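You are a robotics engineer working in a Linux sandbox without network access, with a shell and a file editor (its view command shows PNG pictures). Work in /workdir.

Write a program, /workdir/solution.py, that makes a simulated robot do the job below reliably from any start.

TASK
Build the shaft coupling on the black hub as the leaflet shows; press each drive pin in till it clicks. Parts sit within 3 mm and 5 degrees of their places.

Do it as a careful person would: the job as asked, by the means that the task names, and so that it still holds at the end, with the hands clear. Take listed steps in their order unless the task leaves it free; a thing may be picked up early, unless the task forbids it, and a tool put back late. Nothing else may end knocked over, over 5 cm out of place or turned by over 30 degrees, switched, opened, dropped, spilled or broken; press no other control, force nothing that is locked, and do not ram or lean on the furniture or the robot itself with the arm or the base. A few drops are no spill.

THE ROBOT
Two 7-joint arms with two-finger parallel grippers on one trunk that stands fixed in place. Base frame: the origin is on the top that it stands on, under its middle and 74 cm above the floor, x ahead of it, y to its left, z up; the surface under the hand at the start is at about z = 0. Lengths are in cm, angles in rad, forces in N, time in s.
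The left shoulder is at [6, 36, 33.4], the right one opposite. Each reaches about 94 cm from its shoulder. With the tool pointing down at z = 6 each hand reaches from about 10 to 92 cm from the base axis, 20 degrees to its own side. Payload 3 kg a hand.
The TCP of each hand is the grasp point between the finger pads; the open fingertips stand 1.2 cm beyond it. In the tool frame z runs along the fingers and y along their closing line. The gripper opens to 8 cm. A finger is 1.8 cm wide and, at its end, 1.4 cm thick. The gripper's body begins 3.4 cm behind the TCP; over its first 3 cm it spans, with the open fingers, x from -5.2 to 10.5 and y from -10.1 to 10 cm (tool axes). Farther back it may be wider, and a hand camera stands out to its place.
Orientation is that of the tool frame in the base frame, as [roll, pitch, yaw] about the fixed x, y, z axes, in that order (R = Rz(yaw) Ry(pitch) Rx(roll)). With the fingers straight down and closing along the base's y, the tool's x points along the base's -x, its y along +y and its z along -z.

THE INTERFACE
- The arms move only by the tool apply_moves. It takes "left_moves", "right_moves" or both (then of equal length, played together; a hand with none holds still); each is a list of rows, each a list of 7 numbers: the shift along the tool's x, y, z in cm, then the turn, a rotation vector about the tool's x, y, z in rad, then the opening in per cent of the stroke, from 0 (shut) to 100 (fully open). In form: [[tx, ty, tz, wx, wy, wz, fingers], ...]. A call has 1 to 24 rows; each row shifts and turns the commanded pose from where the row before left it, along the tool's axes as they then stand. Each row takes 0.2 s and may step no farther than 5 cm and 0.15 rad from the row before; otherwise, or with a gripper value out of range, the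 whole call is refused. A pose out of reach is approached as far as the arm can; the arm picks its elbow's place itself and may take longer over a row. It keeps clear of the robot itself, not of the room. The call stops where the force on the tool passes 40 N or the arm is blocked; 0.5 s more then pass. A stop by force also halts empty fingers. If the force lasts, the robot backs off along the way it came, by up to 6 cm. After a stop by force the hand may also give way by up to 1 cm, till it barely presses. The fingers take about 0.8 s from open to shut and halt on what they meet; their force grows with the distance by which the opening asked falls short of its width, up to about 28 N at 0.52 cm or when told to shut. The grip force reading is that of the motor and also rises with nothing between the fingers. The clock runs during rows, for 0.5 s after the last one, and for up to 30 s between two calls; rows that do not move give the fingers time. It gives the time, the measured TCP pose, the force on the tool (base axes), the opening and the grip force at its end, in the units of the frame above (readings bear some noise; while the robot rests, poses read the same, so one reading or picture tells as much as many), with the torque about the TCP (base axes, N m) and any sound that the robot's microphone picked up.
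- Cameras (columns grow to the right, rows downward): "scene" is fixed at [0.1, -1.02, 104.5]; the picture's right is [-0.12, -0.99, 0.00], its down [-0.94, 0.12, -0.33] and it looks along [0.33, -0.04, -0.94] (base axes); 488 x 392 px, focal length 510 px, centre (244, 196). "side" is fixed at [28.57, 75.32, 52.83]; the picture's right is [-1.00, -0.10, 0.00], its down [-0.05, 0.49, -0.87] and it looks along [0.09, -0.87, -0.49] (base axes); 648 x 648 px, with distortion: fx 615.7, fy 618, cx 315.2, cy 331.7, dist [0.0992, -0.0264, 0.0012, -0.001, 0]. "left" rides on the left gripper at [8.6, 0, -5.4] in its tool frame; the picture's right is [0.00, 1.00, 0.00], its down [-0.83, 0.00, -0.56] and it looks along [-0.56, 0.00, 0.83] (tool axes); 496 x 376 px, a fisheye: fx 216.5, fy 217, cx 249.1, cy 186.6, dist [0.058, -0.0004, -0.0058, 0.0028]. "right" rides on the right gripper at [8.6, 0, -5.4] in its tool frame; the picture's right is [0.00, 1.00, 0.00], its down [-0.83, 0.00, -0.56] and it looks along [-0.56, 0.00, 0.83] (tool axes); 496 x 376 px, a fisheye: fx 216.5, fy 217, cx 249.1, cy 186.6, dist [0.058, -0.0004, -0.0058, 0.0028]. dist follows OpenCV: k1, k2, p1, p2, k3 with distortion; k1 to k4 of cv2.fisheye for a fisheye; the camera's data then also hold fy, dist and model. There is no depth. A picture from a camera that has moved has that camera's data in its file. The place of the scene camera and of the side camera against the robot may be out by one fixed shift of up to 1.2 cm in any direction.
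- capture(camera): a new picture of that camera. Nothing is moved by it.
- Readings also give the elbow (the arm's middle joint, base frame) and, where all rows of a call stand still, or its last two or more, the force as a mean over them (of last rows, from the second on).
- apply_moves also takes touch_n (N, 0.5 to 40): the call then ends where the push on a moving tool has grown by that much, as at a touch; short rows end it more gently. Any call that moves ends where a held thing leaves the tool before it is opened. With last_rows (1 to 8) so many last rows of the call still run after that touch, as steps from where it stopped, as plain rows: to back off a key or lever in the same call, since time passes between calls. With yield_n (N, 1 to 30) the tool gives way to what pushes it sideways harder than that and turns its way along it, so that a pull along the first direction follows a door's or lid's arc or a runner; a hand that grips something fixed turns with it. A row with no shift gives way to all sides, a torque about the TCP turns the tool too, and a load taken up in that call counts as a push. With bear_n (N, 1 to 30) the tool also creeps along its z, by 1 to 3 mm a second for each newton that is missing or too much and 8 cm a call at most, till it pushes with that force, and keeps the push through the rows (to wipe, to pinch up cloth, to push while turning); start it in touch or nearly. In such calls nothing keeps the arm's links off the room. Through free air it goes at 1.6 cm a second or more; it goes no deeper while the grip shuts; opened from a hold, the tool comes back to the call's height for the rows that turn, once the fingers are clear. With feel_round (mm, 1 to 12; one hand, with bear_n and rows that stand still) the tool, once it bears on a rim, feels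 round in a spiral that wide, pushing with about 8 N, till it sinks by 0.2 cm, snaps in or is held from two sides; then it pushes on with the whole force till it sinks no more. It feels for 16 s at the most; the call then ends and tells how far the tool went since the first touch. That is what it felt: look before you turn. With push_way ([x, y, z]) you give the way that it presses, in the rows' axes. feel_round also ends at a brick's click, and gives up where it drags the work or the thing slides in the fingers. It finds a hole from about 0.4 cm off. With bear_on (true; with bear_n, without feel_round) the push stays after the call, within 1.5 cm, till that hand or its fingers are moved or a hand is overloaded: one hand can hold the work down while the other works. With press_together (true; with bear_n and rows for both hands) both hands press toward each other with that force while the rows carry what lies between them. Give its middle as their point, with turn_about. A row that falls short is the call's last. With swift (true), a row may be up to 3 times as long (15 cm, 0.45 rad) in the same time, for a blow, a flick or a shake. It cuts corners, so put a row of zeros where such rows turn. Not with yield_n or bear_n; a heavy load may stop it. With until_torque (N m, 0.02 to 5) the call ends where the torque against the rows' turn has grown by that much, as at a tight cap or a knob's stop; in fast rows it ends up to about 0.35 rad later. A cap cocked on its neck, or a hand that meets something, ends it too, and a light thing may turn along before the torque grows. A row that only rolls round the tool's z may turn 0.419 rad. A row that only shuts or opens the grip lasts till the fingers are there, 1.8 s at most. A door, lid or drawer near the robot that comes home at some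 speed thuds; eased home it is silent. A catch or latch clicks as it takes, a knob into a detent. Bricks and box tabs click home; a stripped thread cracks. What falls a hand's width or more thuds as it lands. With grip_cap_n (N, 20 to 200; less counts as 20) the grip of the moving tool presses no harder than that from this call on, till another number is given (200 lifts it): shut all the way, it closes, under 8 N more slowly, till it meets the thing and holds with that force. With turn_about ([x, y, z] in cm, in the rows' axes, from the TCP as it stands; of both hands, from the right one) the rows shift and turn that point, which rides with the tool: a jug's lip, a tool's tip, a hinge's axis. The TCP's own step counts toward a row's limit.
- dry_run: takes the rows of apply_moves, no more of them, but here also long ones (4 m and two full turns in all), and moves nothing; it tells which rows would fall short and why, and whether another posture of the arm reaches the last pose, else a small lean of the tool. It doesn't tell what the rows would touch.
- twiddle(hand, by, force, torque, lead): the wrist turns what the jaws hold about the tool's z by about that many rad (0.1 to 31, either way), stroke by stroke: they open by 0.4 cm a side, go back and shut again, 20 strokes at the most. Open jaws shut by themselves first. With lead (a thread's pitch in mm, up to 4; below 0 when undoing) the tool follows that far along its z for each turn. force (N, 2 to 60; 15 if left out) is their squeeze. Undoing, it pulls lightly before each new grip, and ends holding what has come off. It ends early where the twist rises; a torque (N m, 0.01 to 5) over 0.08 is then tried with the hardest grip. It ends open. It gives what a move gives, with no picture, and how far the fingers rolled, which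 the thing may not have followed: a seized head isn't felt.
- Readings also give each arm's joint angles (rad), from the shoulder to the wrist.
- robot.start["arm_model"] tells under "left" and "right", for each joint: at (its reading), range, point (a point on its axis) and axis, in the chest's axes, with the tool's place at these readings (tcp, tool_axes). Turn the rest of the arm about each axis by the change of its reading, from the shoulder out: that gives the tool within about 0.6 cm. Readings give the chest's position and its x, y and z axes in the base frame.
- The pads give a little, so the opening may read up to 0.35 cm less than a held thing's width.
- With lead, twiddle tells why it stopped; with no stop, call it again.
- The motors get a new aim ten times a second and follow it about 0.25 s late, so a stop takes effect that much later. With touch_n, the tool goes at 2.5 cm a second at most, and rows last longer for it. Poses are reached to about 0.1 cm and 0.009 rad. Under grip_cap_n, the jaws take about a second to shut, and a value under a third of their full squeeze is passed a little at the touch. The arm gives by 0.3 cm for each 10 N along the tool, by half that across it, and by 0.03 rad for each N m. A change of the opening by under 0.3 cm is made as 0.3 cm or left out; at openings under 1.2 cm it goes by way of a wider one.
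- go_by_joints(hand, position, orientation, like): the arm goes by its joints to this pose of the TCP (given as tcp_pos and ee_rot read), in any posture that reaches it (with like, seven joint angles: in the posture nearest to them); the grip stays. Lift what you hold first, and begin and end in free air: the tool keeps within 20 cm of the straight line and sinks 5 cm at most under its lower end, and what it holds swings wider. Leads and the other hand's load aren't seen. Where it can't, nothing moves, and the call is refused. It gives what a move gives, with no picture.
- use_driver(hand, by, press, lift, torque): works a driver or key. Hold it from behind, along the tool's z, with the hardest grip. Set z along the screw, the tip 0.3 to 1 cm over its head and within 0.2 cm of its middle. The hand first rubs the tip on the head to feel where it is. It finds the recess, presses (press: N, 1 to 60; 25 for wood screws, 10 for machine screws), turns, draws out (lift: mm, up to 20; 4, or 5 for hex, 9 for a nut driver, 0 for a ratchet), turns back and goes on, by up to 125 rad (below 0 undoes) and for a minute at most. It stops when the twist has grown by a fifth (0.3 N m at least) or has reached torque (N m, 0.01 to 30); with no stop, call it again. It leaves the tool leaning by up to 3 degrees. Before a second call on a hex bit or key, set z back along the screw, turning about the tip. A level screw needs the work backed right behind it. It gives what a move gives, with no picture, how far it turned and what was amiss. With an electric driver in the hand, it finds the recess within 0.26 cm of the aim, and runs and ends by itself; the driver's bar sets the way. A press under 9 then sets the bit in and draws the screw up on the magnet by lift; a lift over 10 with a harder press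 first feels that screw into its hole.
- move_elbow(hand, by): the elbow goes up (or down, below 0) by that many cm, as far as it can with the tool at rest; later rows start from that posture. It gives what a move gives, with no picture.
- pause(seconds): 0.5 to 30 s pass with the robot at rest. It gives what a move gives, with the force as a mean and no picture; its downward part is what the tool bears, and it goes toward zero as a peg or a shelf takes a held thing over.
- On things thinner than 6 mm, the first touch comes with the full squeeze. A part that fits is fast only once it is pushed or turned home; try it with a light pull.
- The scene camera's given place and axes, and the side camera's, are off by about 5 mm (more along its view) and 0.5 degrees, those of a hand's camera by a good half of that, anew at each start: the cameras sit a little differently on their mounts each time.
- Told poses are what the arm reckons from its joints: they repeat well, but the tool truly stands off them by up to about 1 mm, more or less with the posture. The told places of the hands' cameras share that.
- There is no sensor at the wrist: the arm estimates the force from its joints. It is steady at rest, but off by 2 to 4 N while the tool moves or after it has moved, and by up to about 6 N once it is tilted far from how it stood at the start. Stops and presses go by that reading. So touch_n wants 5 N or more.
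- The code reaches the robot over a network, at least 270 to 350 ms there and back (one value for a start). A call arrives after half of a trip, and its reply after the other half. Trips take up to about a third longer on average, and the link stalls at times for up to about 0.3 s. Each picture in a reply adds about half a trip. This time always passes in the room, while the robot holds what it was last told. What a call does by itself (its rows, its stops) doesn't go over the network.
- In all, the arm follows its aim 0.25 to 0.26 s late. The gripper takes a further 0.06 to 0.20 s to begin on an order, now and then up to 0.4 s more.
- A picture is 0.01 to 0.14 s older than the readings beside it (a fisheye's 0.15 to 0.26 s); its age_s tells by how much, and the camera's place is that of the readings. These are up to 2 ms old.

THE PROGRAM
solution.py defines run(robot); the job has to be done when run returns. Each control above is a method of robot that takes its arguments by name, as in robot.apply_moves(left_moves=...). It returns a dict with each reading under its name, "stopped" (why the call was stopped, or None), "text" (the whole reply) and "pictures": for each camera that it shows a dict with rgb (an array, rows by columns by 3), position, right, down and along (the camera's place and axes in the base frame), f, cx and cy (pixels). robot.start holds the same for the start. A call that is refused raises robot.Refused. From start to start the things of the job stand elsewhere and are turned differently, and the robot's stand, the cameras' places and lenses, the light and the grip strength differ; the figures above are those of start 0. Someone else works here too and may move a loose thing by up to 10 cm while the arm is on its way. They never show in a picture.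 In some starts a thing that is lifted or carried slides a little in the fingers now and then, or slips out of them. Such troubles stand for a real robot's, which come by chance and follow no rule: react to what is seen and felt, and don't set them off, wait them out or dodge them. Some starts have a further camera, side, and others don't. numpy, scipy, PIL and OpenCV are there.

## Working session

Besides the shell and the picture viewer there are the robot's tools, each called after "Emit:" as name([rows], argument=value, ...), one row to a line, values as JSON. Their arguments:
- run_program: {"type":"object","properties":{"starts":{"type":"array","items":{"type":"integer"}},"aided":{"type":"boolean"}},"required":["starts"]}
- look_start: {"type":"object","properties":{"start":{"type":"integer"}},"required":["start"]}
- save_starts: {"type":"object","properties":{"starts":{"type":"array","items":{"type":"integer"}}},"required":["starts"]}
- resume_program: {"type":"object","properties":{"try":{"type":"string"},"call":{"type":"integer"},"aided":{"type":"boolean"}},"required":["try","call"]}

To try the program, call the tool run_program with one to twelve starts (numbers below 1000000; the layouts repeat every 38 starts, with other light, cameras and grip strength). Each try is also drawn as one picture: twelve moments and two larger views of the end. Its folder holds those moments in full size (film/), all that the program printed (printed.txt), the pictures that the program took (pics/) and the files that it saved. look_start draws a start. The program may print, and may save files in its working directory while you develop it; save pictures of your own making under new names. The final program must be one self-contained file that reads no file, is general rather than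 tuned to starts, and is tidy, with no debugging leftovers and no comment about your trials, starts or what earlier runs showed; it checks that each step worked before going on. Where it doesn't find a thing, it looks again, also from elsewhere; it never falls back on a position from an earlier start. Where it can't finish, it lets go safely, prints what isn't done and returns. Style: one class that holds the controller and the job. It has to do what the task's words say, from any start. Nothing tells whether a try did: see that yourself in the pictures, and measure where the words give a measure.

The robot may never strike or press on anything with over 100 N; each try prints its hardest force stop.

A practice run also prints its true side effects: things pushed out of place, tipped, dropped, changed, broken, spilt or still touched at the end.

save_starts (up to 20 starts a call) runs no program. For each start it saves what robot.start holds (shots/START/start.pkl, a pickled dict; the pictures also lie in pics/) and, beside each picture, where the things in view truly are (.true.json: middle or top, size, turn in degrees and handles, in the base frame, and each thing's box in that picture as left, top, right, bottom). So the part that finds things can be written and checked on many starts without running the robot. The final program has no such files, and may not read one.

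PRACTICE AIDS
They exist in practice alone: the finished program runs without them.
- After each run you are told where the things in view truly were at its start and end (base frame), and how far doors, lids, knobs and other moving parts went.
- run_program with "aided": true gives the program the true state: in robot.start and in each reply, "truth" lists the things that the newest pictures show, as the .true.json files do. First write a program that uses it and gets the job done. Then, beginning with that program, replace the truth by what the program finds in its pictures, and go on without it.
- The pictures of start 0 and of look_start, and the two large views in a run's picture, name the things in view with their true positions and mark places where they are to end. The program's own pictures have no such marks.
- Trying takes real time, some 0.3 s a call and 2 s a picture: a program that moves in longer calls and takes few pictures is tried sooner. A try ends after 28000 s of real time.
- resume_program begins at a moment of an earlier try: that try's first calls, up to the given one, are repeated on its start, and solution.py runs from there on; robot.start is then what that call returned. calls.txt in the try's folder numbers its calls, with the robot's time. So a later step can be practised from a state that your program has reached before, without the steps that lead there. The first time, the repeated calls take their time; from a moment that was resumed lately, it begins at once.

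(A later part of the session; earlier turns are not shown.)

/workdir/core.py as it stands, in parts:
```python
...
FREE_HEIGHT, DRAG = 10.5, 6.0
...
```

Emit:
run_program(starts=[28,31,32,33,34,35,36,37,0,3,4,7], aided=true)

```text
start 28: the program ran to its end; ended at 1905 s after 919 calls; force stops 0; side effects: none; picture: runs/022_start28/film.png
truly, at the start (base frame, cm): driving hub middle [18.7, 5.4, 2.7], turned -63.0 degrees; brass collar middle [6.4, 18.4, 0.4], turned -154.0 degrees; rubber buffer middle [17.7, -9.0, 1.0], turned -169.0 degrees; brass collar middle [40.2, 8.0, 0.4], turned 62.0 degrees; rubber buffer middle [10.5, -13.1, 1.0], turned 58.0 degrees; brass collar middle [44.5, 35.2, 0.4], turned 107.0 degrees; rubber buffer middle [17.4, -23.6, 1.0], turned 6.0 degrees; brass collar middle [44.9, 29.5, 0.4], turned 18.0 degrees; rubber buffer middle [18.7, -30.8, 1.0], turned -117.0 degrees; brass collar middle [16.7, 34.3, 0.4], turned 68.0 degrees; rubber buffer middle [17.3, -18.0, 1.0], turned -63.0 degrees; brass collar middle [40.5, 0.5, 0.4], turned -179.0 degrees; rubber buffer middle [12.1, -22.4, 1.0], turned 16.0 degrees; nylon spacer middle [33.1, 9.8, 0.5], turned 112.0 degrees; driven hub middle [34.8, -22.7, 2.3], turned -97.0 degrees; drive pin middle [34.3, 29.3, 0.7], turned 73.0 degrees
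truly, at the end (base frame, cm): driving hub middle [21.6, 5.4, 2.7], turned -67.0 degrees; brass collar middle [18.8, 1.6, 4.2], turned -22.0 degrees; rubber buffer middle [26.2, 4.8, 5.6], turned -21.0 degrees; brass collar middle [26.2, 4.8, 4.2], turned 69.0 degrees; rubber buffer middle [24.4, 9.2, 5.6], turned -172.0 degrees; brass collar middle [16.9, 5.9, 4.2], turned -25.0 degrees; rubber buffer middle [17.0, 5.9, 5.6], turned 16.0 degrees; brass collar middle [19.8, 9.7, 4.2], turned 39.0 degrees; rubber buffer middle [23.4, 1.1, 5.6], turned -126.0 degrees; brass collar middle [23.5, 1.0, 4.2], turned -133.0 degrees; rubber buffer middle [19.8, 9.6, 5.6], turned 68.0 degrees; brass collar middle [24.4, 9.1, 4.2], turned -125.0 degrees; rubber buffer middle [18.8, 1.6, 5.6], turned -109.0 degrees; nylon spacer middle [21.6, 5.4, 4.3], turned -30.0 degrees; driven hub middle [21.6, 5.4, 7.0], turned -7.0 degrees; drive pin middle [18.8, 1.6, 4.6], turned -121.0 degrees
The coupling is built.

start 31: the program ran to its end; ended at 1990 s after 913 calls; force stops 0; side effects: none; picture: runs/022_start31/film.png
truly, at the start (base frame, cm): driving hub middle [28.4, -3.2, 2.7], turned -97.0 degrees; brass collar middle [23.3, 11.0, 0.4], turned 95.0 degrees; rubber buffer middle [39.7, -8.5, 1.0], turned 55.0 degrees; brass collar middle [48.2, -4.1, 0.4], turned -33.0 degrees; rubber buffer middle [45.7, -17.2, 1.0], turned -149.0 degrees; brass collar middle [51.8, 24.7, 0.4], turned -45.0 degrees; rubber buffer middle [40.4, -20.4, 1.0], turned 41.0 degrees; brass collar middle [44.5, 26.1, 0.4], turned 132.0 degrees; rubber buffer middle [28.9, -19.0, 1.0], turned 52.0 degrees; brass collar middle [16.1, 18.6, 0.4], turned -34.0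 degrees; rubber buffer middle [13.8, -21.2, 1.0], turned -64.0 degrees; brass collar middle [10.0, -0.4, 0.4], turned 64.0 degrees; rubber buffer middle [36.0, -14.6, 1.0], turned -90.0 degrees; nylon spacer middle [14.7, -7.6, 0.5], turned 164.0 degrees; driven hub middle [42.9, -38.4, 2.3], turned 50.0 degrees; drive pin middle [26.6, 8.1, 0.7], turned 23.0 degrees
truly, at the end (base frame, cm): driving hub middle [28.4, -3.3, 2.7], turned -98.0 degrees; brass collar middle [32.8, -1.5, 4.2], turned -113.0 degrees; rubber buffer middle [39.7, -8.5, 1.0], turned 55.0 degrees; brass collar middle [47.7, -31.9, 1.2], turned -18.0 degrees; rubber buffer middle [46.0, -17.1, 1.0], turned -152.0 degrees; brass collar middle [51.8, 24.7, 0.4], turned -45.0 degrees; rubber buffer middle [40.4, -20.4, 1.0], turned 41.0 degrees; brass collar middle [44.5, 26.1, 0.4], turned 132.0 degrees; rubber buffer middle [28.9, -19.0, 1.0], turned 52.0 degrees; brass collar middle [16.1, 18.6, 0.4], turned -34.0 degrees; rubber buffer middle [13.8, -21.2, 1.0], turned -64.0 degrees; brass collar middle [10.0, -0.4, 0.4], turned 64.0 degrees; rubber buffer middle [36.0, -14.6, 1.0], turned -90.0 degrees; nylon spacer middle [28.4, -3.3, 4.3], turned -158.0 degrees; driven hub middle [50.0, -35.9, 2.3], turned -120.0 degrees; drive pin middle [24.1, -5.1, 4.6], turned 29.0 degrees
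GAVEUP fit fails 12 times over ('pin', 5)
GAVEUP fit fails 12 times over ('collar', 1)
Giving up: fit fails 12 times over
Not fitted: pin, collar, collar, collar, collar, collar, buffer, buffer, buffer, buffer, buffer, buffer, cover

start 32: the program ran to its end; ended at 1671 s after 783 calls; force stops 0; side effects: none; picture: runs/022_start32/film.png
truly, at the start (base frame, cm): driving hub middle [32.8, 0.1, 2.7], turned -90.0 degrees; brass collar middle [21.5, 29.0, 0.4], turned -81.0 degrees; rubber buffer middle [21.2, 11.4, 1.0], turned -109.0 degrees; brass collar middle [29.4, 22.5, 0.4], turned 178.0 degrees; rubber buffer middle [25.0, -14.3, 1.0], turned -101.0 degrees; brass collar middle [25.0, 18.7, 0.4], turned -95.0 degrees; rubber buffer middle [30.3, -27.7, 1.0], turned -116.0 degrees; brass collar middle [63.7, 32.7, 0.4], turned 134.0 degrees; rubber buffer middle [22.1, -23.7, 1.0], turned -139.0 degrees; brass collar middle [52.5, 30.0, 0.4], turned 70.0 degrees; rubber buffer middle [35.9, 12.0, 1.0], turned 54.0 degrees; brass collar middle [48.3, -1.3, 0.4], turned -163.0 degrees; rubber buffer middle [17.8, 1.6, 1.0], turned 104.0 degrees; nylon spacer middle [50.4, -30.3, 0.5], turned -62.0 degrees; driven hub middle [48.3, -12.2, 2.3], turned -87.0 degrees; drive pin middle [52.0, 21.5, 0.7], turned 173.0 degrees
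truly, at the end (base frame, cm): driving hub middle [32.7, -0.1, 2.7], turned -92.0 degrees; brass collar middle [28.5, -2.2, 4.2], turned -140.0 degrees; rubber buffer middle [28.7, 2.5, 5.6], turned -37.0 degrees; brass collar middle [36.8, 2.1, 4.2], turned 24.0 degrees; rubber buffer middle [32.9, 4.7, 5.6], turned 19.0 degrees; brass collar middle [36.7, -2.6, 4.2], turned -170.0 degrees; rubber buffer middle [28.5, -2.2, 5.6], turned 2.0 degrees; brass collar middle [28.8, 2.4, 4.2], turned 27.0 degrees; rubber buffer middle [32.5, -4.8, 5.6], turned 4.0 degrees; brass collar middle [32.9, 4.6, 4.2], turned -37.0 degrees; rubber buffer middle [36.6, -2.6, 5.6], turned 99.0 degrees; brass collar middle [32.5, -4.8, 4.2], turned -76.0 degrees; rubber buffer middle [36.8, 2.1, 5.6], turned 178.0 degrees; nylon spacer middle [32.7, -0.1, 4.3], turned -51.0 degrees; driven hub middle [32.6, -0.1, 7.0], turned 147.0 degrees; drive pin middle [36.8, 2.1, 4.6], turned 30.0 degrees
The coupling is built.

start 33: the program ran to its end; ended at 2026 s after 946 calls; force stops 0; side effects: none; picture: runs/022_start33/film.png
truly, at the start (base frame, cm): driving hub middle [32.9, -0.4, 2.7], turned -179.0 degrees; brass collar middle [45.4, 27.0, 0.4], turned -11.0 degrees; rubber buffer middle [27.8, -31.1, 1.0], turned 69.0 degrees; brass collar middle [36.6, 40.4, 0.4], turned 70.0 degrees; rubber buffer middle [35.2, 10.1, 1.0], turned 33.0 degrees; brass collar middle [51.6, 14.3, 0.4], turned -86.0 degrees; rubber buffer middle [47.5, -3.3, 1.0], turned 56.0 degrees; brass collar middle [47.0, 17.6, 0.4], turned -26.0 degrees; rubber buffer middle [41.2, 17.6, 1.0], turned 50.0 degrees; brass collar middle [28.9, 37.5, 0.4], turned 25.0 degrees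; rubber buffer middle [27.5, -13.6, 1.0], turned -49.0 degrees; brass collar middle [43.7, -8.7, 0.4], turned -65.0 degrees; rubber buffer middle [19.1, -25.2, 1.0], turned 42.0 degrees; nylon spacer middle [17.7, 17.0, 0.5], turned 137.0 degrees; driven hub middle [44.3, -21.6, 2.3], turned -81.0 degrees; drive pin middle [51.9, 30.0, 0.7], turned 113.0 degrees
truly, at the end (base frame, cm): driving hub middle [32.6, -0.5, 2.7], turned -177.0 degrees; brass collar middle [30.1, 3.4, 4.2], turned 107.0 degrees; rubber buffer middle [30.5, -4.8, 5.6], turned -124.0 degrees; brass collar middle [30.5, -4.8, 4.2], turned -10.0 degrees; rubber buffer middle [30.1, 3.3, 5.6], turned -128.0 degrees; brass collar middle [35.2, -4.5, 4.2], turned 139.0 degrees; rubber buffer middle [34.8, 3.6, 5.6], turned 151.0 degrees; brass collar middle [34.8, 3.6, 4.2], turned -130.0 degrees; rubber buffer middle [27.9, -0.9, 5.6], turned -128.0 degrees; brass collar middle [27.9, -0.8, 4.2], turned 16.0 degrees; rubber buffer middle [37.3, -0.4, 5.6], turned 31.0 degrees; brass collar middle [37.3, -0.4, 4.2], turned 145.0 degrees; rubber buffer middle [35.2, -4.6, 5.6], turned 17.0 degrees; nylon spacer middle [32.6, -0.5, 4.3], turned 124.0 degrees; driven hub middle [32.6, -0.6, 7.0], turned 63.0 degrees; drive pin middle [20.1, 12.1, 0.7], turned 154.0 degrees
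The coupling is built.

start 34: the program ran to its end; ended at 2302 s after 1088 calls; force stops 0; side effects: none; picture: runs/022_start34/film.png
truly, at the start (base frame, cm): driving hub middle [25.0, 10.3, 2.7], turned -115.0 degrees; brass collar middle [59.7, 37.2, 0.4], turned 4.0 degrees; rubber buffer middle [17.0, -12.8, 1.0], turned -109.0 degrees; brass collar middle [45.6, 52.4, 0.4], turned -147.0 degrees; rubber buffer middle [39.0, 7.5, 1.0], turned 41.0 degrees; brass collar middle [17.9, 24.0, 0.4], turned -152.0 degrees; rubber buffer middle [15.1, -6.3, 1.0], turned -3.0 degrees; brass collar middle [22.5, 34.3, 0.4], turned -38.0 degrees; rubber buffer middle [41.0, 23.3, 1.0], turned 75.0 degrees; brass collar middle [22.9, 23.8, 0.4], turned 119.0 degrees; rubber buffer middle [47.8, 21.4, 1.0], turned -34.0 degrees; brass collar middle [38.2, 46.3, 0.4], turned -64.0 degrees; rubber buffer middle [39.4, -0.4, 1.0], turned -163.0 degrees; nylon spacer middle [51.0, 29.3, 0.5], turned -54.0 degrees; driven hub middle [45.8, -13.1, 2.3], turned 88.0 degrees; drive pin middle [24.2, 41.3, 0.7], turned 165.0 degrees
truly, at the end (base frame, cm): driving hub middle [25.3, 9.5, 2.7], turned -107.0 degrees; brass collar middle [20.7, 8.4, 4.2], turned -8.0 degrees; rubber buffer middle [24.0, 5.0, 5.6], turned 26.0 degrees; brass collar middle [28.7, 6.1, 4.2], turned 166.0 degrees; rubber buffer middle [29.8, 10.6, 5.6], turned -152.0 degrees; brass collar middle [24.0, 5.0, 4.2], turned 3.0 degrees; rubber buffer middle [20.7, 8.4, 5.6], turned 33.0 degrees; brass collar middle [22.0, 12.9, 4.2], turned 170.0 degrees; rubber buffer middle [22.0, 12.9, 5.6], turned 150.0 degrees; brass collar middle [26.6, 14.0, 4.2], turned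 -46.0 degrees; rubber buffer middle [28.5, 6.1, 5.6], turned -14.0 degrees; brass collar middle [29.9, 10.6, 4.2], turned -3.0 degrees; rubber buffer middle [26.6, 14.0, 5.6], turned 120.0 degrees; nylon spacer middle [25.3, 9.5, 4.3], turned -39.0 degrees; driven hub middle [25.2, 9.5, 7.0], turned 74.0 degrees; drive pin middle [46.1, 10.3, 0.7], turned -180.0 degrees
GAVEUP fit fails 12 times over ('pin', 5)
Not fitted: pin

start 35: the program ran to its end; ended at 1531 s after 655 calls; force stops 0; side effects: none; picture: runs/022_start35/film.png
truly, at the start (base frame, cm): driving hub middle [22.9, 0.2, 2.7], turned 160.0 degrees; brass collar middle [43.3, 25.6, 0.4], turned -63.0 degrees; rubber buffer middle [41.1, -8.9, 1.0], turned -31.0 degrees; brass collar middle [38.9, 16.3, 0.4], turned -16.0 degrees; rubber buffer middle [38.4, -36.1, 1.0], turned 64.0 degrees; brass collar middle [17.6, -13.9, 0.4], turned 42.0 degrees; rubber buffer middle [6.8, -19.0, 1.0], turned 122.0 degrees; brass collar middle [47.7, 15.6, 0.4], turned 103.0 degrees; rubber buffer middle [40.4, -1.2, 1.0], turned 31.0 degrees; brass collar middle [11.3, 25.2, 0.4], turned 125.0 degrees; rubber buffer middle [24.3, -24.8, 1.0], turned 10.0 degrees; brass collar middle [12.1, 20.0, 0.4], turned 175.0 degrees; rubber buffer middle [19.6, -29.7, 1.0], turned -151.0 degrees; nylon spacer middle [46.5, -0.3, 0.5], turned -91.0 degrees; driven hub middle [37.5, -20.3, 2.3], turned -87.0 degrees; drive pin middle [16.6, 13.9, 0.7], turned -101.0 degrees
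truly, at the end (base frame, cm): driving hub middle [23.0, 0.1, 2.7], turned 162.0 degrees; brass collar middle [43.3, 25.6, 0.4], turned -63.0 degrees; rubber buffer middle [41.1, -8.9, 1.0], turned -31.0 degrees; brass collar middle [38.8, 16.3, 0.4], turned -17.0 degrees; rubber buffer middle [38.4, -36.1, 1.0], turned 64.0 degrees; brass collar middle [17.6, -13.9, 0.4], turned 42.0 degrees; rubber buffer middle [6.8, -19.0, 1.0], turned 122.0 degrees; brass collar middle [47.7, 15.6, 0.4], turned 102.0 degrees; rubber buffer middle [40.4, -1.2, 1.0], turned 31.0 degrees; brass collar middle [11.3, 25.2, 0.4], turned 125.0 degrees; rubber buffer middle [24.3, -24.8, 1.0], turned 10.0 degrees; brass collar middle [12.1, 20.0, 0.4], turned 175.0 degrees; rubber buffer middle [19.6, -29.7, 1.0], turned -151.0 degrees; nylon spacer middle [23.0, 0.1, 4.3], turned 25.0 degrees; driven hub middle [56.0, 29.9, 2.3], turned -90.0 degrees; drive pin middle [39.9, 8.1, 0.7], turned 29.0 degrees
GAVEUP fit fails 12 times over ('pin', 3)
GAVEUP fit fails 12 times over ('pin', 5)
Giving up: fit fails 12 times over
Not fitted: pin, pin, collar, collar, collar, collar, collar, collar, buffer, buffer, buffer, buffer, buffer, buffer, cover

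start 36: the program ran to its end; ended at 1973 s after 887 calls; force stops 1, the hardest at 42 N; side effects: none; picture: runs/022_start36/film.png
truly, at the start (base frame, cm): driving hub middle [29.8, 9.0, 2.7], turned -90.0 degrees; brass collar middle [48.6, 31.7, 0.4], turned -140.0 degrees; rubber buffer middle [25.8, -12.0, 1.0], turned 54.0 degrees; brass collar middle [20.3, 25.8, 0.4], turned -28.0 degrees; rubber buffer middle [40.9, 2.4, 1.0], turned 43.0 degrees; brass collar middle [17.5, 42.3, 0.4], turned -25.0 degrees; rubber buffer middle [22.1, -0.9, 1.0], turned -180.0 degrees; brass collar middle [63.9, 42.7, 0.4], turned 158.0 degrees; rubber buffer middle [11.4, -17.1, 1.0], turned -73.0 degrees; brass collar middle [40.3, 44.3, 0.4], turned 118.0 degrees; rubber buffer middle [46.4, -0.4, 1.0], turned 169.0 degrees; brass collar middle [14.8, 23.3, 0.4], turned -165.0 degrees; rubber buffer middle [12.9, -1.1, 1.0], turned -76.0 degrees; nylon spacer middle [50.0, 21.0, 0.5], turned -80.0 degrees; driven hub middle [44.4, -18.3, 2.3], turned -173.0 degrees; drive pin middle [41.6, 13.7, 0.7], turned -76.0 degrees
truly, at the end (base frame, cm): driving hub middle [29.8, 8.8, 2.7], turned -90.0 degrees; brass collar middle [33.9, 6.4, 4.2], turned 11.0 degrees; rubber buffer middle [25.8, -12.0, 1.0], turned 54.0 degrees; brass collar middle [33.1, 8.9, 4.6], turned -166.0 degrees; rubber buffer middle [40.9, 2.4, 1.0], turned 43.0 degrees; brass collar middle [25.7, 6.4, 4.2], turned 126.0 degrees; rubber buffer middle [22.1, -0.9, 1.0], turned -180.0 degrees; brass collar middle [33.9, 11.2, 4.2], turned -164.0 degrees; rubber buffer middle [11.4, -17.1, 1.0], turned -73.0 degrees; brass collar middle [38.9, -21.6, 2.2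], turned -25.0 degrees; rubber buffer middle [46.4, -0.4, 1.0], turned 169.0 degrees; brass collar middle [25.8, 11.2, 4.2], turned 14.0 degrees; rubber buffer middle [12.9, -1.1, 1.0], turned -76.0 degrees; nylon spacer middle [29.8, 8.8, 4.3], turned -98.0 degrees; driven hub middle [38.0, -16.0, 2.3], turned -60.0 degrees; drive pin middle [25.7, 6.4, 4.6], turned 179.0 degrees
GAVEUP fit fails 12 times over ('collar', 2)
GAVEUP fit fails 12 times over ('collar', 5)
Giving up: fit fails 12 times over
Not fitted: collar, collar, buffer, buffer, buffer, buffer, buffer, buffer, cover

start 37: the program ran to its end; ended at 2506 s after 1119 calls; force stops 0; side effects: none; picture: runs/022_start37/film.png
truly, at the start (base frame, cm): driving hub middle [25.3, 1.9, 2.7], turned -175.0 degrees; brass collar middle [17.1, 22.3, 0.4], turned -57.0 degrees; rubber buffer middle [19.8, -29.1, 1.0], turned 22.0 degrees; brass collar middle [18.9, 17.1, 0.4], turned -58.0 degrees; rubber buffer middle [15.3, -13.3, 1.0], turned 75.0 degrees; brass collar middle [52.0, 36.4, 0.4], turned -51.0 degrees; rubber buffer middle [50.7, -11.5, 1.0], turned 80.0 degrees; brass collar middle [50.5, 22.5, 0.4], turned -34.0 degrees; rubber buffer middle [24.6, -22.2, 1.0], turned -120.0 degrees; brass collar middle [43.2, 27.4, 0.4], turned 139.0 degrees; rubber buffer middle [27.2, 18.4, 1.0], turned -95.0 degrees; brass collar middle [49.8, 31.4, 0.4], turned 47.0 degrees; rubber buffer middle [40.0, -6.2, 1.0], turned -88.0 degrees; nylon spacer middle [36.9, -12.5, 0.5], turned -137.0 degrees; driven hub middle [37.7, -29.4, 2.3], turned 108.0 degrees; drive pin middle [40.3, 4.0, 0.7], turned -28.0 degrees
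truly, at the end (base frame, cm): driving hub middle [25.7, 0.2, 2.7], turned -170.0 degrees; brass collar middle [24.1, -4.2, 4.2], turned 75.0 degrees; rubber buffer middle [39.2, -29.8, 5.6], turned -75.0 degrees; brass collar middle [19.9, -5.5, 0.4], turned -57.0 degrees; rubber buffer middle [22.7, 3.7, 5.6], turned 115.0 degrees; brass collar middle [21.1, -0.3, 4.2], turned -128.0 degrees; rubber buffer middle [24.1, -4.2, 5.6], turned -5.0 degrees; brass collar middle [27.3, 4.6, 4.2], turned 52.0 degrees; rubber buffer middle [21.2, -0.7, 5.6], turned -110.0 degrees; brass collar middle [30.3, 1.0, 4.2], turned -4.0 degrees; rubber buffer middle [30.3, 1.0, 5.6], turned -116.0 degrees; brass collar middle [22.6, 3.8, 4.2], turned -128.0 degrees; rubber buffer middle [27.3, 4.7, 5.6], turned -155.0 degrees; nylon spacer middle [25.7, 0.2, 4.3], turned 43.0 degrees; driven hub middle [37.7, -29.4, 2.3], turned 108.0 degrees; drive pin middle [27.3, 4.6, 4.6], turned 126.0 degrees
GAVEUP fit fails 12 times over ('collar', 5)
GAVEUP fit fails 12 times over ('buffer', 5)
Giving up: fit fails 12 times over
Not fitted: collar, buffer, cover

start 0: the program ran to its end; ended at 2947 s after 1220 calls; force stops 1, the hardest at 40 N; side effects: none; picture: runs/022_start0/film.png
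truly, at the start (base frame, cm): driving hub middle [27.9, -8.6, 2.7], turned 179.0 degrees; brass collar middle [58.8, 23.9, 0.4], turned -175.0 degrees; rubber buffer middle [33.0, -21.9, 1.0], turned 19.0 degrees; brass collar middle [18.8, 7.5, 0.4], turned -16.0 degrees; rubber buffer middle [49.8, -15.9, 1.0], turned -127.0 degrees; brass collar middle [44.7, -28.4, 0.4], turned 44.0 degrees; rubber buffer middle [28.2, -20.0, 1.0], turned -169.0 degrees; brass collar middle [44.2, 10.5, 0.4], turned -134.0 degrees; rubber buffer middle [13.5, -20.5, 1.0], turned -105.0 degrees; brass collar middle [42.5, 28.2, 0.4], turned 177.0 degrees; rubber buffer middle [23.1, -28.8, 1.0], turned 177.0 degrees; brass collar middle [17.1, 16.1, 0.4], turned 65.0 degrees; rubber buffer middle [37.7, -18.9, 1.0], turned 92.0 degrees; nylon spacer middle [51.7, -5.0, 0.5], turned 2.0 degrees; driven hub middle [38.9, -42.5, 2.3], turned -101.0 degrees; drive pin middle [41.8, -2.5, 0.7], turned -170.0 degrees
truly, at the end (base frame, cm): driving hub middle [27.5, -9.5, 2.7], turned -180.0 degrees; brass collar middle [21.5, -12.0, 4.2], turned 114.0 degrees; rubber buffer middle [32.2, -9.5, 5.6], turned 125.0 degrees; brass collar middle [29.8, -5.5, 4.2], turned -165.0 degrees; rubber buffer middle [25.1, -5.4, 5.6], turned 23.0 degrees; brass collar middle [29.8, -13.8, 4.2], turned 74.0 degrees; rubber buffer middle [22.8, -9.6, 5.6], turned 166.0 degrees; brass collar middle [32.2, -9.5, 4.2], turned -163.0 degrees; rubber buffer middle [44.0, -12.2, 1.0], turned 110.0 degrees; brass collar middle [22.8, -9.5, 4.2], turned -47.0 degrees; rubber buffer middle [25.3, -9.4, 6.2], turned -59.0 degrees; brass collar middle [25.1, -5.5, 4.2], turned 6.0 degrees; rubber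 buffer middle [29.8, -5.4, 5.6], turned -137.0 degrees; nylon spacer middle [27.5, -9.5, 4.3], turned 2.0 degrees; driven hub middle [38.9, -42.5, 2.3], turned -101.0 degrees; drive pin middle [29.8, -5.5, 4.6], turned 5.0 degrees
GAVEUP fit fails 12 times over ('pin', 5)
GAVEUP fit fails 12 times over ('buffer', 4)
Giving up: fit fails 12 times over
Not fitted: pin, buffer, buffer, cover

start 3: the program ran to its end; ended at 2454 s after 1139 calls; force stops 1, the hardest at 40 N; side effects: none; picture: runs/022_start3/film.png
truly, at the start (base frame, cm): driving hub middle [14.8, 1.9, 2.7], turned -167.0 degrees; brass collar middle [26.4, 5.3, 0.4], turned 146.0 degrees; rubber buffer middle [23.0, 14.9, 1.0], turned -174.0 degrees; brass collar middle [22.9, 24.0, 0.4], turned 43.0 degrees; rubber buffer middle [45.3, -22.0, 1.0], turned 10.0 degrees; brass collar middle [48.4, 25.1, 0.4], turned -17.0 degrees; rubber buffer middle [28.8, -3.1, 1.0], turned 85.0 degrees; brass collar middle [53.1, 10.6, 0.4], turned -104.0 degrees; rubber buffer middle [49.2, -14.7, 1.0], turned 71.0 degrees; brass collar middle [30.1, 34.3, 0.4], turned -14.0 degrees; rubber buffer middle [36.7, -10.4, 1.0], turned -148.0 degrees; brass collar middle [28.1, 14.7, 0.4], turned -76.0 degrees; rubber buffer middle [25.3, -20.3, 1.0], turned -97.0 degrees; nylon spacer middle [45.1, -4.9, 0.5], turned 88.0 degrees; driven hub middle [28.8, -37.3, 2.3], turned 179.0 degrees; drive pin middle [36.2, 38.1, 0.7], turned 143.0 degrees
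truly, at the end (base frame, cm): driving hub middle [22.2, 1.4, 2.7], turned -166.0 degrees; brass collar middle [23.5, 6.0, 4.2], turned 177.0 degrees; rubber buffer middle [26.7, 2.5, 5.6], turned 31.0 degrees; brass collar middle [25.5, -1.9, 4.2], turned 106.0 degrees; rubber buffer middle [20.9, -3.1, 5.6], turned -89.0 degrees; brass collar middle [20.9, -3.1, 4.2], turned 45.0 degrees; rubber buffer middle [18.9, 4.8, 5.6], turned 143.0 degrees; brass collar middle [18.9, 4.8, 4.2], turned -126.0 degrees; rubber buffer middle [17.6, 0.3, 5.6], turned -60.0 degrees; brass collar middle [17.6, 0.3, 4.2], turned -64.0 degrees; rubber buffer middle [23.5, 5.9, 5.6], turned -151.0 degrees; brass collar middle [26.8, 2.6, 4.2], turned 89.0 degrees; rubber buffer middle [2.2, -5.3, 1.3], turned -171.0 degrees; nylon spacer middle [22.2, 1.4, 4.3], turned 104.0 degrees; driven hub middle [22.2, 1.4, 7.0], turned -166.0 degrees; drive pin middle [25.4, -1.9, 4.6], turned -22.0 degrees
GAVEUP fit fails 12 times over ('buffer', 5)
Not fitted: buffer

start 4: the program ran to its end; ended at 1126 s after 462 calls; force stops 0; side effects: none; picture: runs/022_start4/film.png
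truly, at the start (base frame, cm): driving hub middle [29.0, 5.4, 2.7], turned 32.0 degrees; brass collar middle [51.3, 30.3, 0.4], turned -121.0 degrees; rubber buffer middle [27.4, -8.4, 1.0], turned -62.0 degrees; brass collar middle [45.1, 24.9, 0.4], turned 136.0 degrees; rubber buffer middle [36.3, -33.1, 1.0], turned -114.0 degrees; brass collar middle [50.5, 7.3, 0.4], turned 8.0 degrees; rubber buffer middle [29.8, -28.5, 1.0], turned 3.0 degrees; brass collar middle [24.9, 23.3, 0.4], turned -69.0 degrees; rubber buffer middle [42.1, 2.8, 1.0], turned 0.0 degrees; brass collar middle [30.4, 35.0, 0.4], turned -28.0 degrees; rubber buffer middle [51.1, -7.0, 1.0], turned -149.0 degrees; brass collar middle [57.9, 27.8, 0.4], turned -135.0 degrees; rubber buffer middle [17.0, -12.2, 1.0], turned 166.0 degrees; nylon spacer middle [42.9, -4.4, 0.5], turned -163.0 degrees; driven hub middle [39.8, -17.3, 2.3], turned -93.0 degrees; drive pin middle [43.5, 39.0, 0.7], turned 7.0 degrees
truly, at the end (base frame, cm): driving hub middle [29.0, 5.4, 2.7], turned 32.0 degrees; brass collar middle [51.3, 30.3, 0.4], turned -121.0 degrees; rubber buffer middle [27.4, -8.4, 1.0], turned -62.0 degrees; brass collar middle [45.1, 24.9, 0.4], turned 136.0 degrees; rubber buffer middle [36.3, -33.1, 1.0], turned -114.0 degrees; brass collar middle [50.7, 7.4, 0.4], turned 7.0 degrees; rubber buffer middle [29.8, -28.5, 1.0], turned 3.0 degrees; brass collar middle [24.9, 23.3, 0.4], turned -69.0 degrees; rubber buffer middle [42.8, 2.4, 1.0], turned -45.0 degrees; brass collar middle [30.4, 35.0, 0.4], turned -28.0 degrees; rubber buffer middle [51.1, -7.0, 1.0], turned -149.0 degrees; brass collar middle [57.9, 27.8, 0.4], turned -135.0 degrees; rubber buffer middle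 [17.0, -12.2, 1.0], turned 166.0 degrees; nylon spacer middle [29.3, 10.1, 4.3], turned -73.0 degrees; driven hub middle [39.8, -17.3, 2.3], turned -93.0 degrees; drive pin middle [24.9, 7.6, 4.6], turned 74.0 degrees
GAVEUP fit fails 12 times over ('spacer', 6)
GAVEUP fit fails 12 times over ('pin', 5)
Giving up: fit fails 12 times over
Not fitted: spacer, pin, collar, collar, collar, collar, collar, collar, buffer, buffer, buffer, buffer, buffer, buffer, cover

start 7: the program ran to its end; ended at 2273 s after 1038 calls; force stops 0; side effects: none; picture: runs/022_start7/film.png
truly, at the start (base frame, cm): driving hub middle [31.8, -0.7, 2.7], turned -91.0 degrees; brass collar middle [40.2, 36.5, 0.4], turned -73.0 degrees; rubber buffer middle [49.8, 6.8, 1.0], turned -116.0 degrees; brass collar middle [23.6, 26.6, 0.4], turned 72.0 degrees; rubber buffer middle [43.3, 11.4, 1.0], turned -98.0 degrees; brass collar middle [36.2, 11.8, 0.4], turned 77.0 degrees; rubber buffer middle [32.4, -20.0, 1.0], turned -180.0 degrees; brass collar middle [49.5, 24.3, 0.4], turned -76.0 degrees; rubber buffer middle [16.9, 11.6, 1.0], turned 129.0 degrees; brass collar middle [54.3, 21.7, 0.4], turned 58.0 degrees; rubber buffer middle [34.7, -13.1, 1.0], turned -127.0 degrees; brass collar middle [65.4, 20.0, 0.4], turned -56.0 degrees; rubber buffer middle [29.8, -27.2, 1.0], turned 131.0 degrees; nylon spacer middle [50.8, -6.9, 0.5], turned -161.0 degrees; driven hub middle [47.1, -22.2, 2.3], turned 3.0 degrees; drive pin middle [41.7, -9.9, 0.7], turned 107.0 degrees
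truly, at the end (base frame, cm): driving hub middle [31.3, -1.2, 2.7], turned -91.0 degrees; brass collar middle [19.5, -22.3, 0.4], turned 150.0 degrees; rubber buffer middle [33.6, -7.2, 4.8], turned 162.0 degrees; brass collar middle [27.2, -3.4, 4.2], turned -126.0 degrees; rubber buffer middle [35.4, 1.0, 5.6], turned 97.0 degrees; brass collar middle [35.4, 1.0, 4.2], turned 179.0 degrees; rubber buffer middle [27.3, 1.2, 5.6], turned -137.0 degrees; brass collar middle [31.4, 3.5, 4.2], turned -172.0 degrees; rubber buffer middle [27.2, -3.4, 5.6], turned -107.0 degrees; brass collar middle [27.3, 1.3, 4.2], turned -154.0 degrees; rubber buffer middle [31.4, 3.6, 5.6], turned -110.0 degrees; brass collar middle [31.2, -5.9, 4.2], turned -133.0 degrees; rubber buffer middle [31.2, -5.9, 5.6], turned 54.0 degrees; nylon spacer middle [31.3, -1.2, 4.3], turned 177.0 degrees; driven hub middle [17.9, -18.0, 2.8], turned -90.0 degrees; drive pin middle [31.4, 3.5, 4.6], turned 93.0 degrees
GAVEUP fit fails 12 times over ('collar', 5)
GAVEUP fit fails 12 times over ('buffer', 5)
Giving up: fit fails 12 times over
Not fitted: collar, buffer, cover
```

```bash
cd /workdir; cat > ev.sh <<'E'
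#!/bin/bash
# ev.sh run : events, repeated lines folded
for r in "$@"; do echo "== $r"; awk '{ if ($1 ~ /^[0-9]+$/) n=$1; if ($0 ~ /^(DROP|LANDED|LOCATE|DRAG|TROUBLE|GAVEUP|SHAKE)/ && $0 !~ /slipped/) print n, $0 }' runs/$r/out.txt | sed -e 's/, /,/g; s/  */ /g; s/\[ /[/g; s/ \]/]/g; s/missing //' | awk '{k=$2$3$4$5$6$7; if (k==p) {c++; next}; if (c) print "   x" c; c=0; p=k; print} END{if (c) print "   x" c}' | cut -c1-${W:-130}; done
E
chmod +x ev.sh; ./ev.sh 022_start{28,31,32,33,34,35}
```

```text
== 022_start28
78 DROP spacer table [28. -12. 0.] hub [21.5 5.2]
84 LANDED spacer False [([26.9,-11.3,0.5],0)]
125 DROP pin table [28. -12. 0.] hub [21.4 5.3]
131 LANDED pin False []
176 DROP pin hub [22.5 1.4 0.] hub [21.5 5.2]
183 LANDED pin False []
257 DROP pin table [34. -6. 0.] hub [21.5 5.2]
265 LANDED pin False []
326 TROUBLE the fingers do not get down beside the pin
504 DRAG collar [16.72 34.24] 0.8 [0.71 0.71 0.] 0.95 1.0 left
514 LANDED collar False [([20.7,38.2,0.4],0)]
541 DROP collar hub [16.6 6.5 0.] hub [21.5 5.2]
548 LANDED collar False []
620 TROUBLE the left arm does not get to [9. -8. 11.]
679 LANDED buffer False [([33.3,-5.3,1.0],0)]
818 DROP buffer part [27.2 -24.9 0.] hub [21.5 5.3]
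826 LANDED buffer True []
839 LOCATE buffer [36.2 -40.6 2.5] 3.58 4.0 2654 [36.46 -41.42 0.9] [([0.14,0.12,1.3],90)]
== 022_start31
76 DROP pin part [23.8 11.9 0.] hub [28.5 -3.2]
83 LANDED pin False []
117 DROP pin hub [34.4 -1.8 0.] hub [28.5 -3.2]
124 LANDED pin True []
135 LOCATE pin [7.8 -25.8 2.5] 4.0 4.0 4674 [2.98 -30.65 4.6] []
154 LANDED pin True []
164 LOCATE pin [34.4 -5.8 2.5] 2.12 4.0 1485 [34.27 -3.68 4.25] []
219 DROP pin hub [30.7 -8.4 0.] hub [28.5 -3.1]
226 LANDED pin True []
237 LOCATE pin [13.2 -31. 2.5] 4.0 4.0 2444 [8.34 -35.8 -0.84] []
237 TROUBLE no hand can get at the pin
240 LANDED pin True []
348 DROP pin hub [25.7 -7.6 0.] hub [28.5 -3.2]
355 LANDED pin True []
364 LOCATE pin [34.1 -3.8 2.5] 2.16 4.0 1552 [34.35 -3.72 4.24] []
440 LOCATE pin [6.6 -0.7 2.5] 3.19 4.0 2078 [1.53 -4.24 2.53] []
440 TROUBLE no hand can get at the pin
443 LANDED pin True []
471 LOCATE pin [6.6 -0.5 2.5] 3.03 4.0 1634 [1.5 -4.32 2.92] []
471 TROUBLE no hand can get at the pin
474 LANDED pin True []
502 LOCATE pin [7. 25. 2.5] 4.0 4.0 2444 [2.19 29.65 7.64] []
502 TROUBLE no hand can get at the pin
505 LANDED pin True []
536 LOCATE pin [6.7 -0.7 2.5] 3.17 4.0 1988 [1.59 -4.22 2.36] []
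536 TROUBLE no hand can get at the pin
539 LANDED pin True []
589 LOCATE pin [6.6 -0.6 2.5] 2.97 4.0 3457 [3.18 0.32 -0.81] []
589 TROUBLE no hand can get at the pin
592 LANDED pin True []
602 LOCATE pin [0.5 -26.6 2.5] 4.0 4.0 2444 [-4.34 -31.4 -0.84] []
602 TROUBLE no hand can get at the pin
602 GAVEUP fit fails 12 times over
627 TROUBLE the collar does not go home
649 TROUBLE the right hand has not got hold of the collar
   x2
720 DROP collar cover [49. -31.6 0.] hub [28.6 -3.3]
727 LANDED collar True [([47.7,-31.9,1.2],90)]
739 LOCATE collar [47.9 -31.9 2.5] 2.88 4.0 1191 [47.78 -31.94 1.19] [([-0.08,0.04,1.2],90)]
739 TROUBLE no hand can get at the collar
743 LANDED collar True [([47.7,-31.9,1.2],90)]
755 LOCATE collar [47.8 -32. 2.5] 2.86 4.0 1177 [47.81 -31.94 1.22] [([-0.11,0.04,1.2],90)]
755 TROUBLE no hand can get at the collar
759 LANDED collar True [([47.7,-31.9,1.2],90)]
771 LOCATE collar [47.6 -31.9 2.5] 2.88 4.0 1197 [47.78 -31.93 1.19] [([-0.08,0.03,1.2],90)]
771 TROUBLE no hand can get at the collar
775 LANDED collar True [([47.7,-31.9,1.2],90)]
787 LOCATE collar [47.8 -32. 2.5] 2.89 4.0 1197 [47.79 -31.93 1.17] [([-0.09,0.03,1.2],90)]
787 TROUBLE no hand can get at the collar
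791 LANDED collar True [([47.7,-31.9,1.2],90)]
803 LOCATE collar [47.6 -32. 2.5] 2.88 4.0 1225 [47.8 -31.94 1.15] [([-0.1,0.04,1.2],90)]
803 TROUBLE no hand can get at the collar
807 LANDED collar True [([47.7,-31.9,1.2],90)]
819 LOCATE collar [47.8 -32. 2.5] 2.85 4.0 1158 [47.8 -31.94 1.22] [([-0.1,0.04,1.2],90)]
819 TROUBLE no hand can get at the collar
823 LANDED collar True [([47.7,-31.9,1.2],90)]
835 LOCATE collar [47.9 -32. 2.5] 2.87 4.0 1200 [47.78 -31.92 1.18] [([-0.08,0.02,1.2],90)]
835 TROUBLE no hand can get at the collar
839 LANDED collar True [([47.7,-31.9,1.2],90)]
851 LOCATE collar [47.6 -32.3 2.5] 2.88 4.0 1173 [47.81 -31.94 1.15] [([-0.11,0.04,1.2],90)]
851 TROUBLE no hand can get at the collar
855 LANDED collar True [([47.7,-31.9,1.2],90)]
867 LOCATE collar [47.6 -32. 2.5] 2.87 4.0 1199 [47.77 -31.93 1.15] [([-0.07,0.03,1.2],90)]
867 TROUBLE no hand can get at the collar
871 LANDED collar True [([47.7,-31.9,1.2],90)]
883 LOCATE collar [47.9 -32. 2.5] 2.89 4.0 1216 [47.8 -31.96 1.13] [([-0.1,0.06,1.2],90)]
883 TROUBLE no hand can get at the collar
887 LANDED collar True [([47.7,-31.9,1.2],90)]
899 LOCATE collar [47.6 -32. 2.5] 2.87 4.0 1193 [47.79 -31.92 1.24] [([-0.09,0.02,1.2],90)]
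899 TROUBLE no hand can get at the collar
899 GAVEUP fit fails 12 times over
== 022_start32
49 DROP spacer hub [27.1 3.8 0.] hub [32.8 0.2]
56 LANDED spacer True [([21.1,4.4,0.5],180)]
65 LOCATE spacer [21.9 4.3 2.5] 1.85 3.0 2177 [26.81 0.43 4.23] []
94 LANDED pin False [([52.0,21.5,0.7],90)]
179 DROP pin table [44. 14. 0.] hub [32.9 0.1]
186 LANDED pin False []
286 DROP collar cover [44.8 -9.3 0.] hub [32.8 0.]
293 LANDED collar False [([42.3,-10.1,2.2],0)]
411 DROP collar cover [43.9 -11.7 0.] hub [32.8 0.1]
417 LANDED collar True [([43.5,-12.4,2.2],0),([42.3,-10.1,2.2],0)]
426 LOCATE collar [43.7 -12.4 2.5] 1.57 4.0 580 [43.65 -12.6 1.78] [([-0.15,0.2,2.2],0),([-1.35,2.5,2.2],0)]
426 DRAG collar [43.65 -12.6] 2.18 [-1. 0. 0.] 0.0 0.0 left
436 LANDED collar True [([40.6,-12.2,1.2],90),([40.9,-9.1,1.2],90)]
445 LOCATE collar [40.9 -12.2 2.5] 2.48 4.0 1013 [40.69 -12.06 1.03] [([-0.09,-0.14,1.2],90),([0.21,2.96,1.2],90)]
445 DRAG collar [40.69 -12.06] 1.43 [-0.97 -0.26 0.] 0.0 1.0 left
455 LANDED collar False [([39.6,-12.4,0.4],180),([40.9,-9.1,1.2],90)]
461 TROUBLE the fingers do not get down beside the collar
   x4
569 LOCATE collar [40.8 -8.8 2.5] 2.75 4.0 1106 [41.09 -8.81 0.99] [([-0.09,0.01,1.2],90)]
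== 022_start33
69 DROP pin hub [33.7 1.5 0.] hub [33.1 -0.3]
76 LANDED pin False []
147 DROP pin table [46. 10. 0.] hub [33. -0.4]
155 LANDED pin False []
349 DROP collar hub [30.8 -0.3 0.] hub [33.1 -0.1]
356 LANDED collar True [([30.1,-0.9,4.7],150)]
366 LOCATE collar [29.6 -1.1 2.5] 2.39 4.0 1169 [30.19 -0.82 4.43] [([-0.09,-0.08,4.7],150)]
366 DRAG collar [30.19 -0.82] 4.83 [-0.71 -0.71 0.] 0.0 1.7 left
376 LANDED collar True [([30.1,-0.9,4.7],150)]
385 LOCATE collar [30.6 -0.6 2.5] 2.48 4.0 1255 [30.13 -0.87 4.36] [([-0.03,-0.03,4.7],150)]
385 DRAG collar [30.13 -0.87] 4.76 [-0.71 -0.71 0.] 0.0 1.7 left
395 LANDED collar True [([30.1,-0.9,4.7],150)]
404 LOCATE collar [30.6 -0.6 2.5] 2.5 4.0 1254 [30.13 -0.9 4.38] [([-0.03,0.0,4.7],150)]
404 DRAG collar [30.13 -0.9] 4.78 [-0.71 -0.71 0.] 0.0 1.7 left
414 LANDED collar True [([30.1,-1.0,4.7],151)]
423 LOCATE collar [30.6 -0.6 2.5] 2.49 4.0 1251 [30.1 -0.91 4.36] [([0.0,-0.09,4.7],151)]
524 DROP collar hub [37.2 -3.7 0.] hub [32.9 -0.1]
530 LANDED collar True [([39.0,-6.2,0.4],180),([30.5,-1.9,4.7],150)]
539 LOCATE collar [30.2 -2.1 2.5] 2.41 4.0 1027 [30.57 -2.06 4.2] [([-0.07,0.16,4.7],150),([-2.17,1.76,4.2],0)]
590 DROP collar hub [36.7 -0.6 0.] hub [32.6 -0.5]
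596 LANDED collar True [([30.5,-4.7,4.2],180),([37.0,-3.0,4.2],180)]
606 LOCATE collar [37. -3.4 2.5] 1.91 4.0 811 [37.11 -3.19 4.17] [([-0.11,0.19,4.2],180),([0.19,2.89,4.2],0)]
606 DRAG collar [37.11 -3.19] 4.57 [0.87 -0.5 0.] 0.0 0.0 left
616 LANDED collar False [([30.5,-4.7,4.2],180),([40.8,-4.6,0.4],0)]
648 DROP buffer hub [28.4 -2.6 0.] hub [32.7 -0.4]
654 LANDED buffer True [([27.0,-3.9,4.8],0),([27.5,-13.6,1.0],0)]
663 LOCATE buffer [26.7 -4.3 2.5] 3.23 4.0 3013 [27.11 -3.83 4.41] [([-0.11,-0.07,4.8],0)]
734 DROP buffer table [46. 10. 0.] hub [32.6 -0.5]
740 LANDED buffer False [([47.0,12.2,1.0],0),([41.2,17.6,1.0],0)]
773 DROP buffer rack [35.9 20.1 0.] hub [32.6 -0.5]
779 LANDED buffer True [([35.7,20.6,3.3],90)]
789 LOCATE buffer [35.5 20.7 2.5] 3.65 4.0 2839 [35.79 20.61 2.86] [([-0.09,-0.01,3.3],90)]
== 022_start34
93 DROP pin hub [31.3 13.3 0.] hub [25.1 10.4]
99 LANDED pin False []
163 DROP pin table [34. -6. 0.] hub [25. 10.4]
169 LANDED pin False []
   x1
308 TROUBLE the left hand has not got hold of the pin
319 LANDED pin False []
326 TROUBLE the fingers do not get down beside the pin
376 LOCATE pin [7.5 25.2 2.5] 4.0 4.0 4812 [2.7 29.58 6.92] []
376 TROUBLE no hand can get at the pin
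379 LANDED pin True []
410 LOCATE pin [7.9 25.2 2.5] 4.0 4.0 3118 [3.08 29.7 7.53] []
410 TROUBLE no hand can get at the pin
412 LANDED pin True []
412 TROUBLE the left arm does not get to [38. 58. 44.]
412 GAVEUP fit fails 12 times over
461 DROP collar hub [23.7 4.7 0.] hub [25.1 10.4]
468 LANDED collar True [([24.6,7.2,4.7],27)]
477 LOCATE collar [24.9 7.8 2.5] 2.42 4.0 1172 [24.72 7.11 4.5] [([-0.12,0.09,4.7],27)]
539 DROP collar hub [23.7 6.5 0.] hub [25.2 10.2]
546 LANDED collar True [([25.3,5.7,4.2],0)]
555 LOCATE collar [25.7 5.5 2.5] 2.21 4.0 1340 [25.29 5.73 4.1] [([0.01,-0.03,4.2],0)]
563 TROUBLE the left hand has not got hold of the stray collar
566 LANDED collar True [([25.1,6.2,4.2],0)]
575 LOCATE collar [25.2 6.5 2.5] 2.12 4.0 1240 [25.17 6.23 4.1] [([-0.07,-0.03,4.2],0)]
650 LANDED collar True [([53.8,7.5,0.4],0)]
659 LOCATE collar [23.5 5.9 2.5] 2.08 4.0 1103 [25.11 6.02 4.1] [([-0.01,-0.02,4.2],0)]
684 DROP collar hub [30.5 8.8 0.] hub [25.2 9.4]
691 LANDED collar True [([28.2,8.3,4.7],26)]
700 LOCATE collar [27.7 8.1 2.5] 2.3 4.0 952 [28.13 8.16 4.23] [([0.07,0.14,4.7],26),([1.57,2.14,4.2],0)]
708 TROUBLE the left hand has not got hold of the stray collar
711 LANDED collar True [([28.4,8.8,4.7],26)]
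720 LOCATE collar [28.5 8.7 2.5] 1.89 4.0 560 [28.19 8.45 4.3] [([0.21,0.35,4.7],26),([1.71,2.15,4.2],0)]
720 DRAG collar [28.19 8.45] 4.7 [0.97 -0.26 0.] 0.0 1.0 right
730 LANDED collar True [([28.5,8.8,4.6],25)]
739 LOCATE collar [27.8 8.7 2.5] 1.9 4.0 523 [28.26 8.34 4.23] [([0.24,0.46,4.6],25),([1.64,2.26,4.2],0)]
739 DRAG collar [28.26 8.34] 4.63 [0.97 -0.26 0.] 0.0 1.0 right
749 LANDED collar True [([28.5,8.8,4.6],25)]
758 LOCATE collar [27.9 8.8 2.5] 1.91 4.0 544 [28.3 8.33 4.2] [([0.2,0.47,4.6],25),([1.6,2.27,4.2],0)]
758 DRAG collar [28.3 8.33] 4.6 [0.97 -0.26 0.] 0.0 0.5 right
768 LANDED collar True [([28.7,8.6,4.2],0)]
777 LOCATE collar [28.1 8.5 2.5] 1.84 4.0 533 [28.5 8.17 3.95] [([0.2,0.43,4.2],0),([1.4,2.43,4.2],0)]
777 DRAG collar [28.5 8.17] 4.35 [0.97 -0.26 0.] 0.0 0.5 right
787 LANDED collar False [([34.3,5.7,0.4],180)]
820 DROP collar rack [37.8 32.1 0.] hub [25.4 9.5]
827 LANDED collar False [([44.3,34.4,0.4],0)]
857 DROP collar part [47.8 20.4 0.] hub [25.4 9.6]
864 LANDED collar False [([46.5,18.4,0.4],0)]
939 DROP buffer table [40. 0. 0.] hub [25.3 9.6]
946 LANDED buffer False [([41.3,-1.8,1.0],0)]
1032 LANDED buffer False [([41.3,16.3,1.0],0)]
== 022_start35
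48 DROP spacer hub [26.6 0.3 0.] hub [22.8 0.2]
55 LANDED spacer True [([25.9,-2.3,4.3],0)]
65 LOCATE spacer [26.3 -4.1 2.5] 2.88 4.0 2562 [25.91 -3.33 3.96] [([-0.01,1.03,4.3],0)]
65 DRAG spacer [25.91 -3.33] 4.41 [0.71 -0.71 0.] 0.0 0.0 left
75 LANDED spacer True [([26.8,-3.2,4.3],0)]
84 LOCATE spacer [26.2 -4.4 2.5] 2.93 4.0 3874 [26.67 -4.04 3.89] [([0.13,0.84,4.3],0)]
139 DROP pin hub [18.4 -3.5 0.] hub [22.9 0.2]
146 LANDED pin True [([18.5,-0.6,6.1],0)]
147 TROUBLE no hand can look at [-8. -0. 2.]
149 LANDED pin False [([18.5,-0.6,6.1],0)]
183 DROP pin hub [28. 0.6 0.] hub [22.9 0.3]
190 LANDED pin True [([18.5,-0.6,6.1],0)]
200 LOCATE pin [6.2 25.5 2.5] 4.0 4.0 5414 [2.88 30.08 7.53] []
200 TROUBLE no hand can get at the pin
203 LANDED pin True []
203 TROUBLE the left arm does not get to [38. 58. 44.]
208 LANDED pin True []
252 DROP pin hub [17.4 2.7 0.] hub [22.9 0.2]
259 LANDED pin True [([18.5,-0.6,6.1],0)]
269 LOCATE pin [29.9 2.1 2.5] 2.42 4.0 745 [28.68 2.16 4.62] []
341 DROP pin hub [22.4 5.5 0.] hub [22.9 0.2]
349 LANDED pin True [([18.5,-0.6,6.1],0)]
362 LOCATE pin [50.1 -10.7 2.5] 3.86 4.0 9668 [54.21 -13.88 3.54] []
375 TROUBLE the left hand has not got hold of the pin
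   x4
437 TROUBLE the fingers do not get down beside the pin
437 GAVEUP fit fails 12 times over
443 TROUBLE the fingers do not get down beside the pin
485 TROUBLE the pin does not find its way in
582 DROP pin part [38. 16.5 0.] hub [22.9 0.2]
589 LANDED pin True [([46.9,13.4,0.7],90)]
602 LOCATE pin [6.8 1.4 2.5] 2.94 4.0 3668 [3.11 0.26 -0.81] []
602 TROUBLE no hand can get at the pin
605 LANDED pin True []
613 TROUBLE the right arm does not get to [-7. -27. 24.]
616 LANDED pin True []
626 LOCATE pin [0.5 -26.7 2.5] 4.0 4.0 4674 [-4.35 -31.52 1.4] []
626 TROUBLE no hand can get at the pin
629 LANDED pin True []
647 GAVEUP fit fails 12 times over
```

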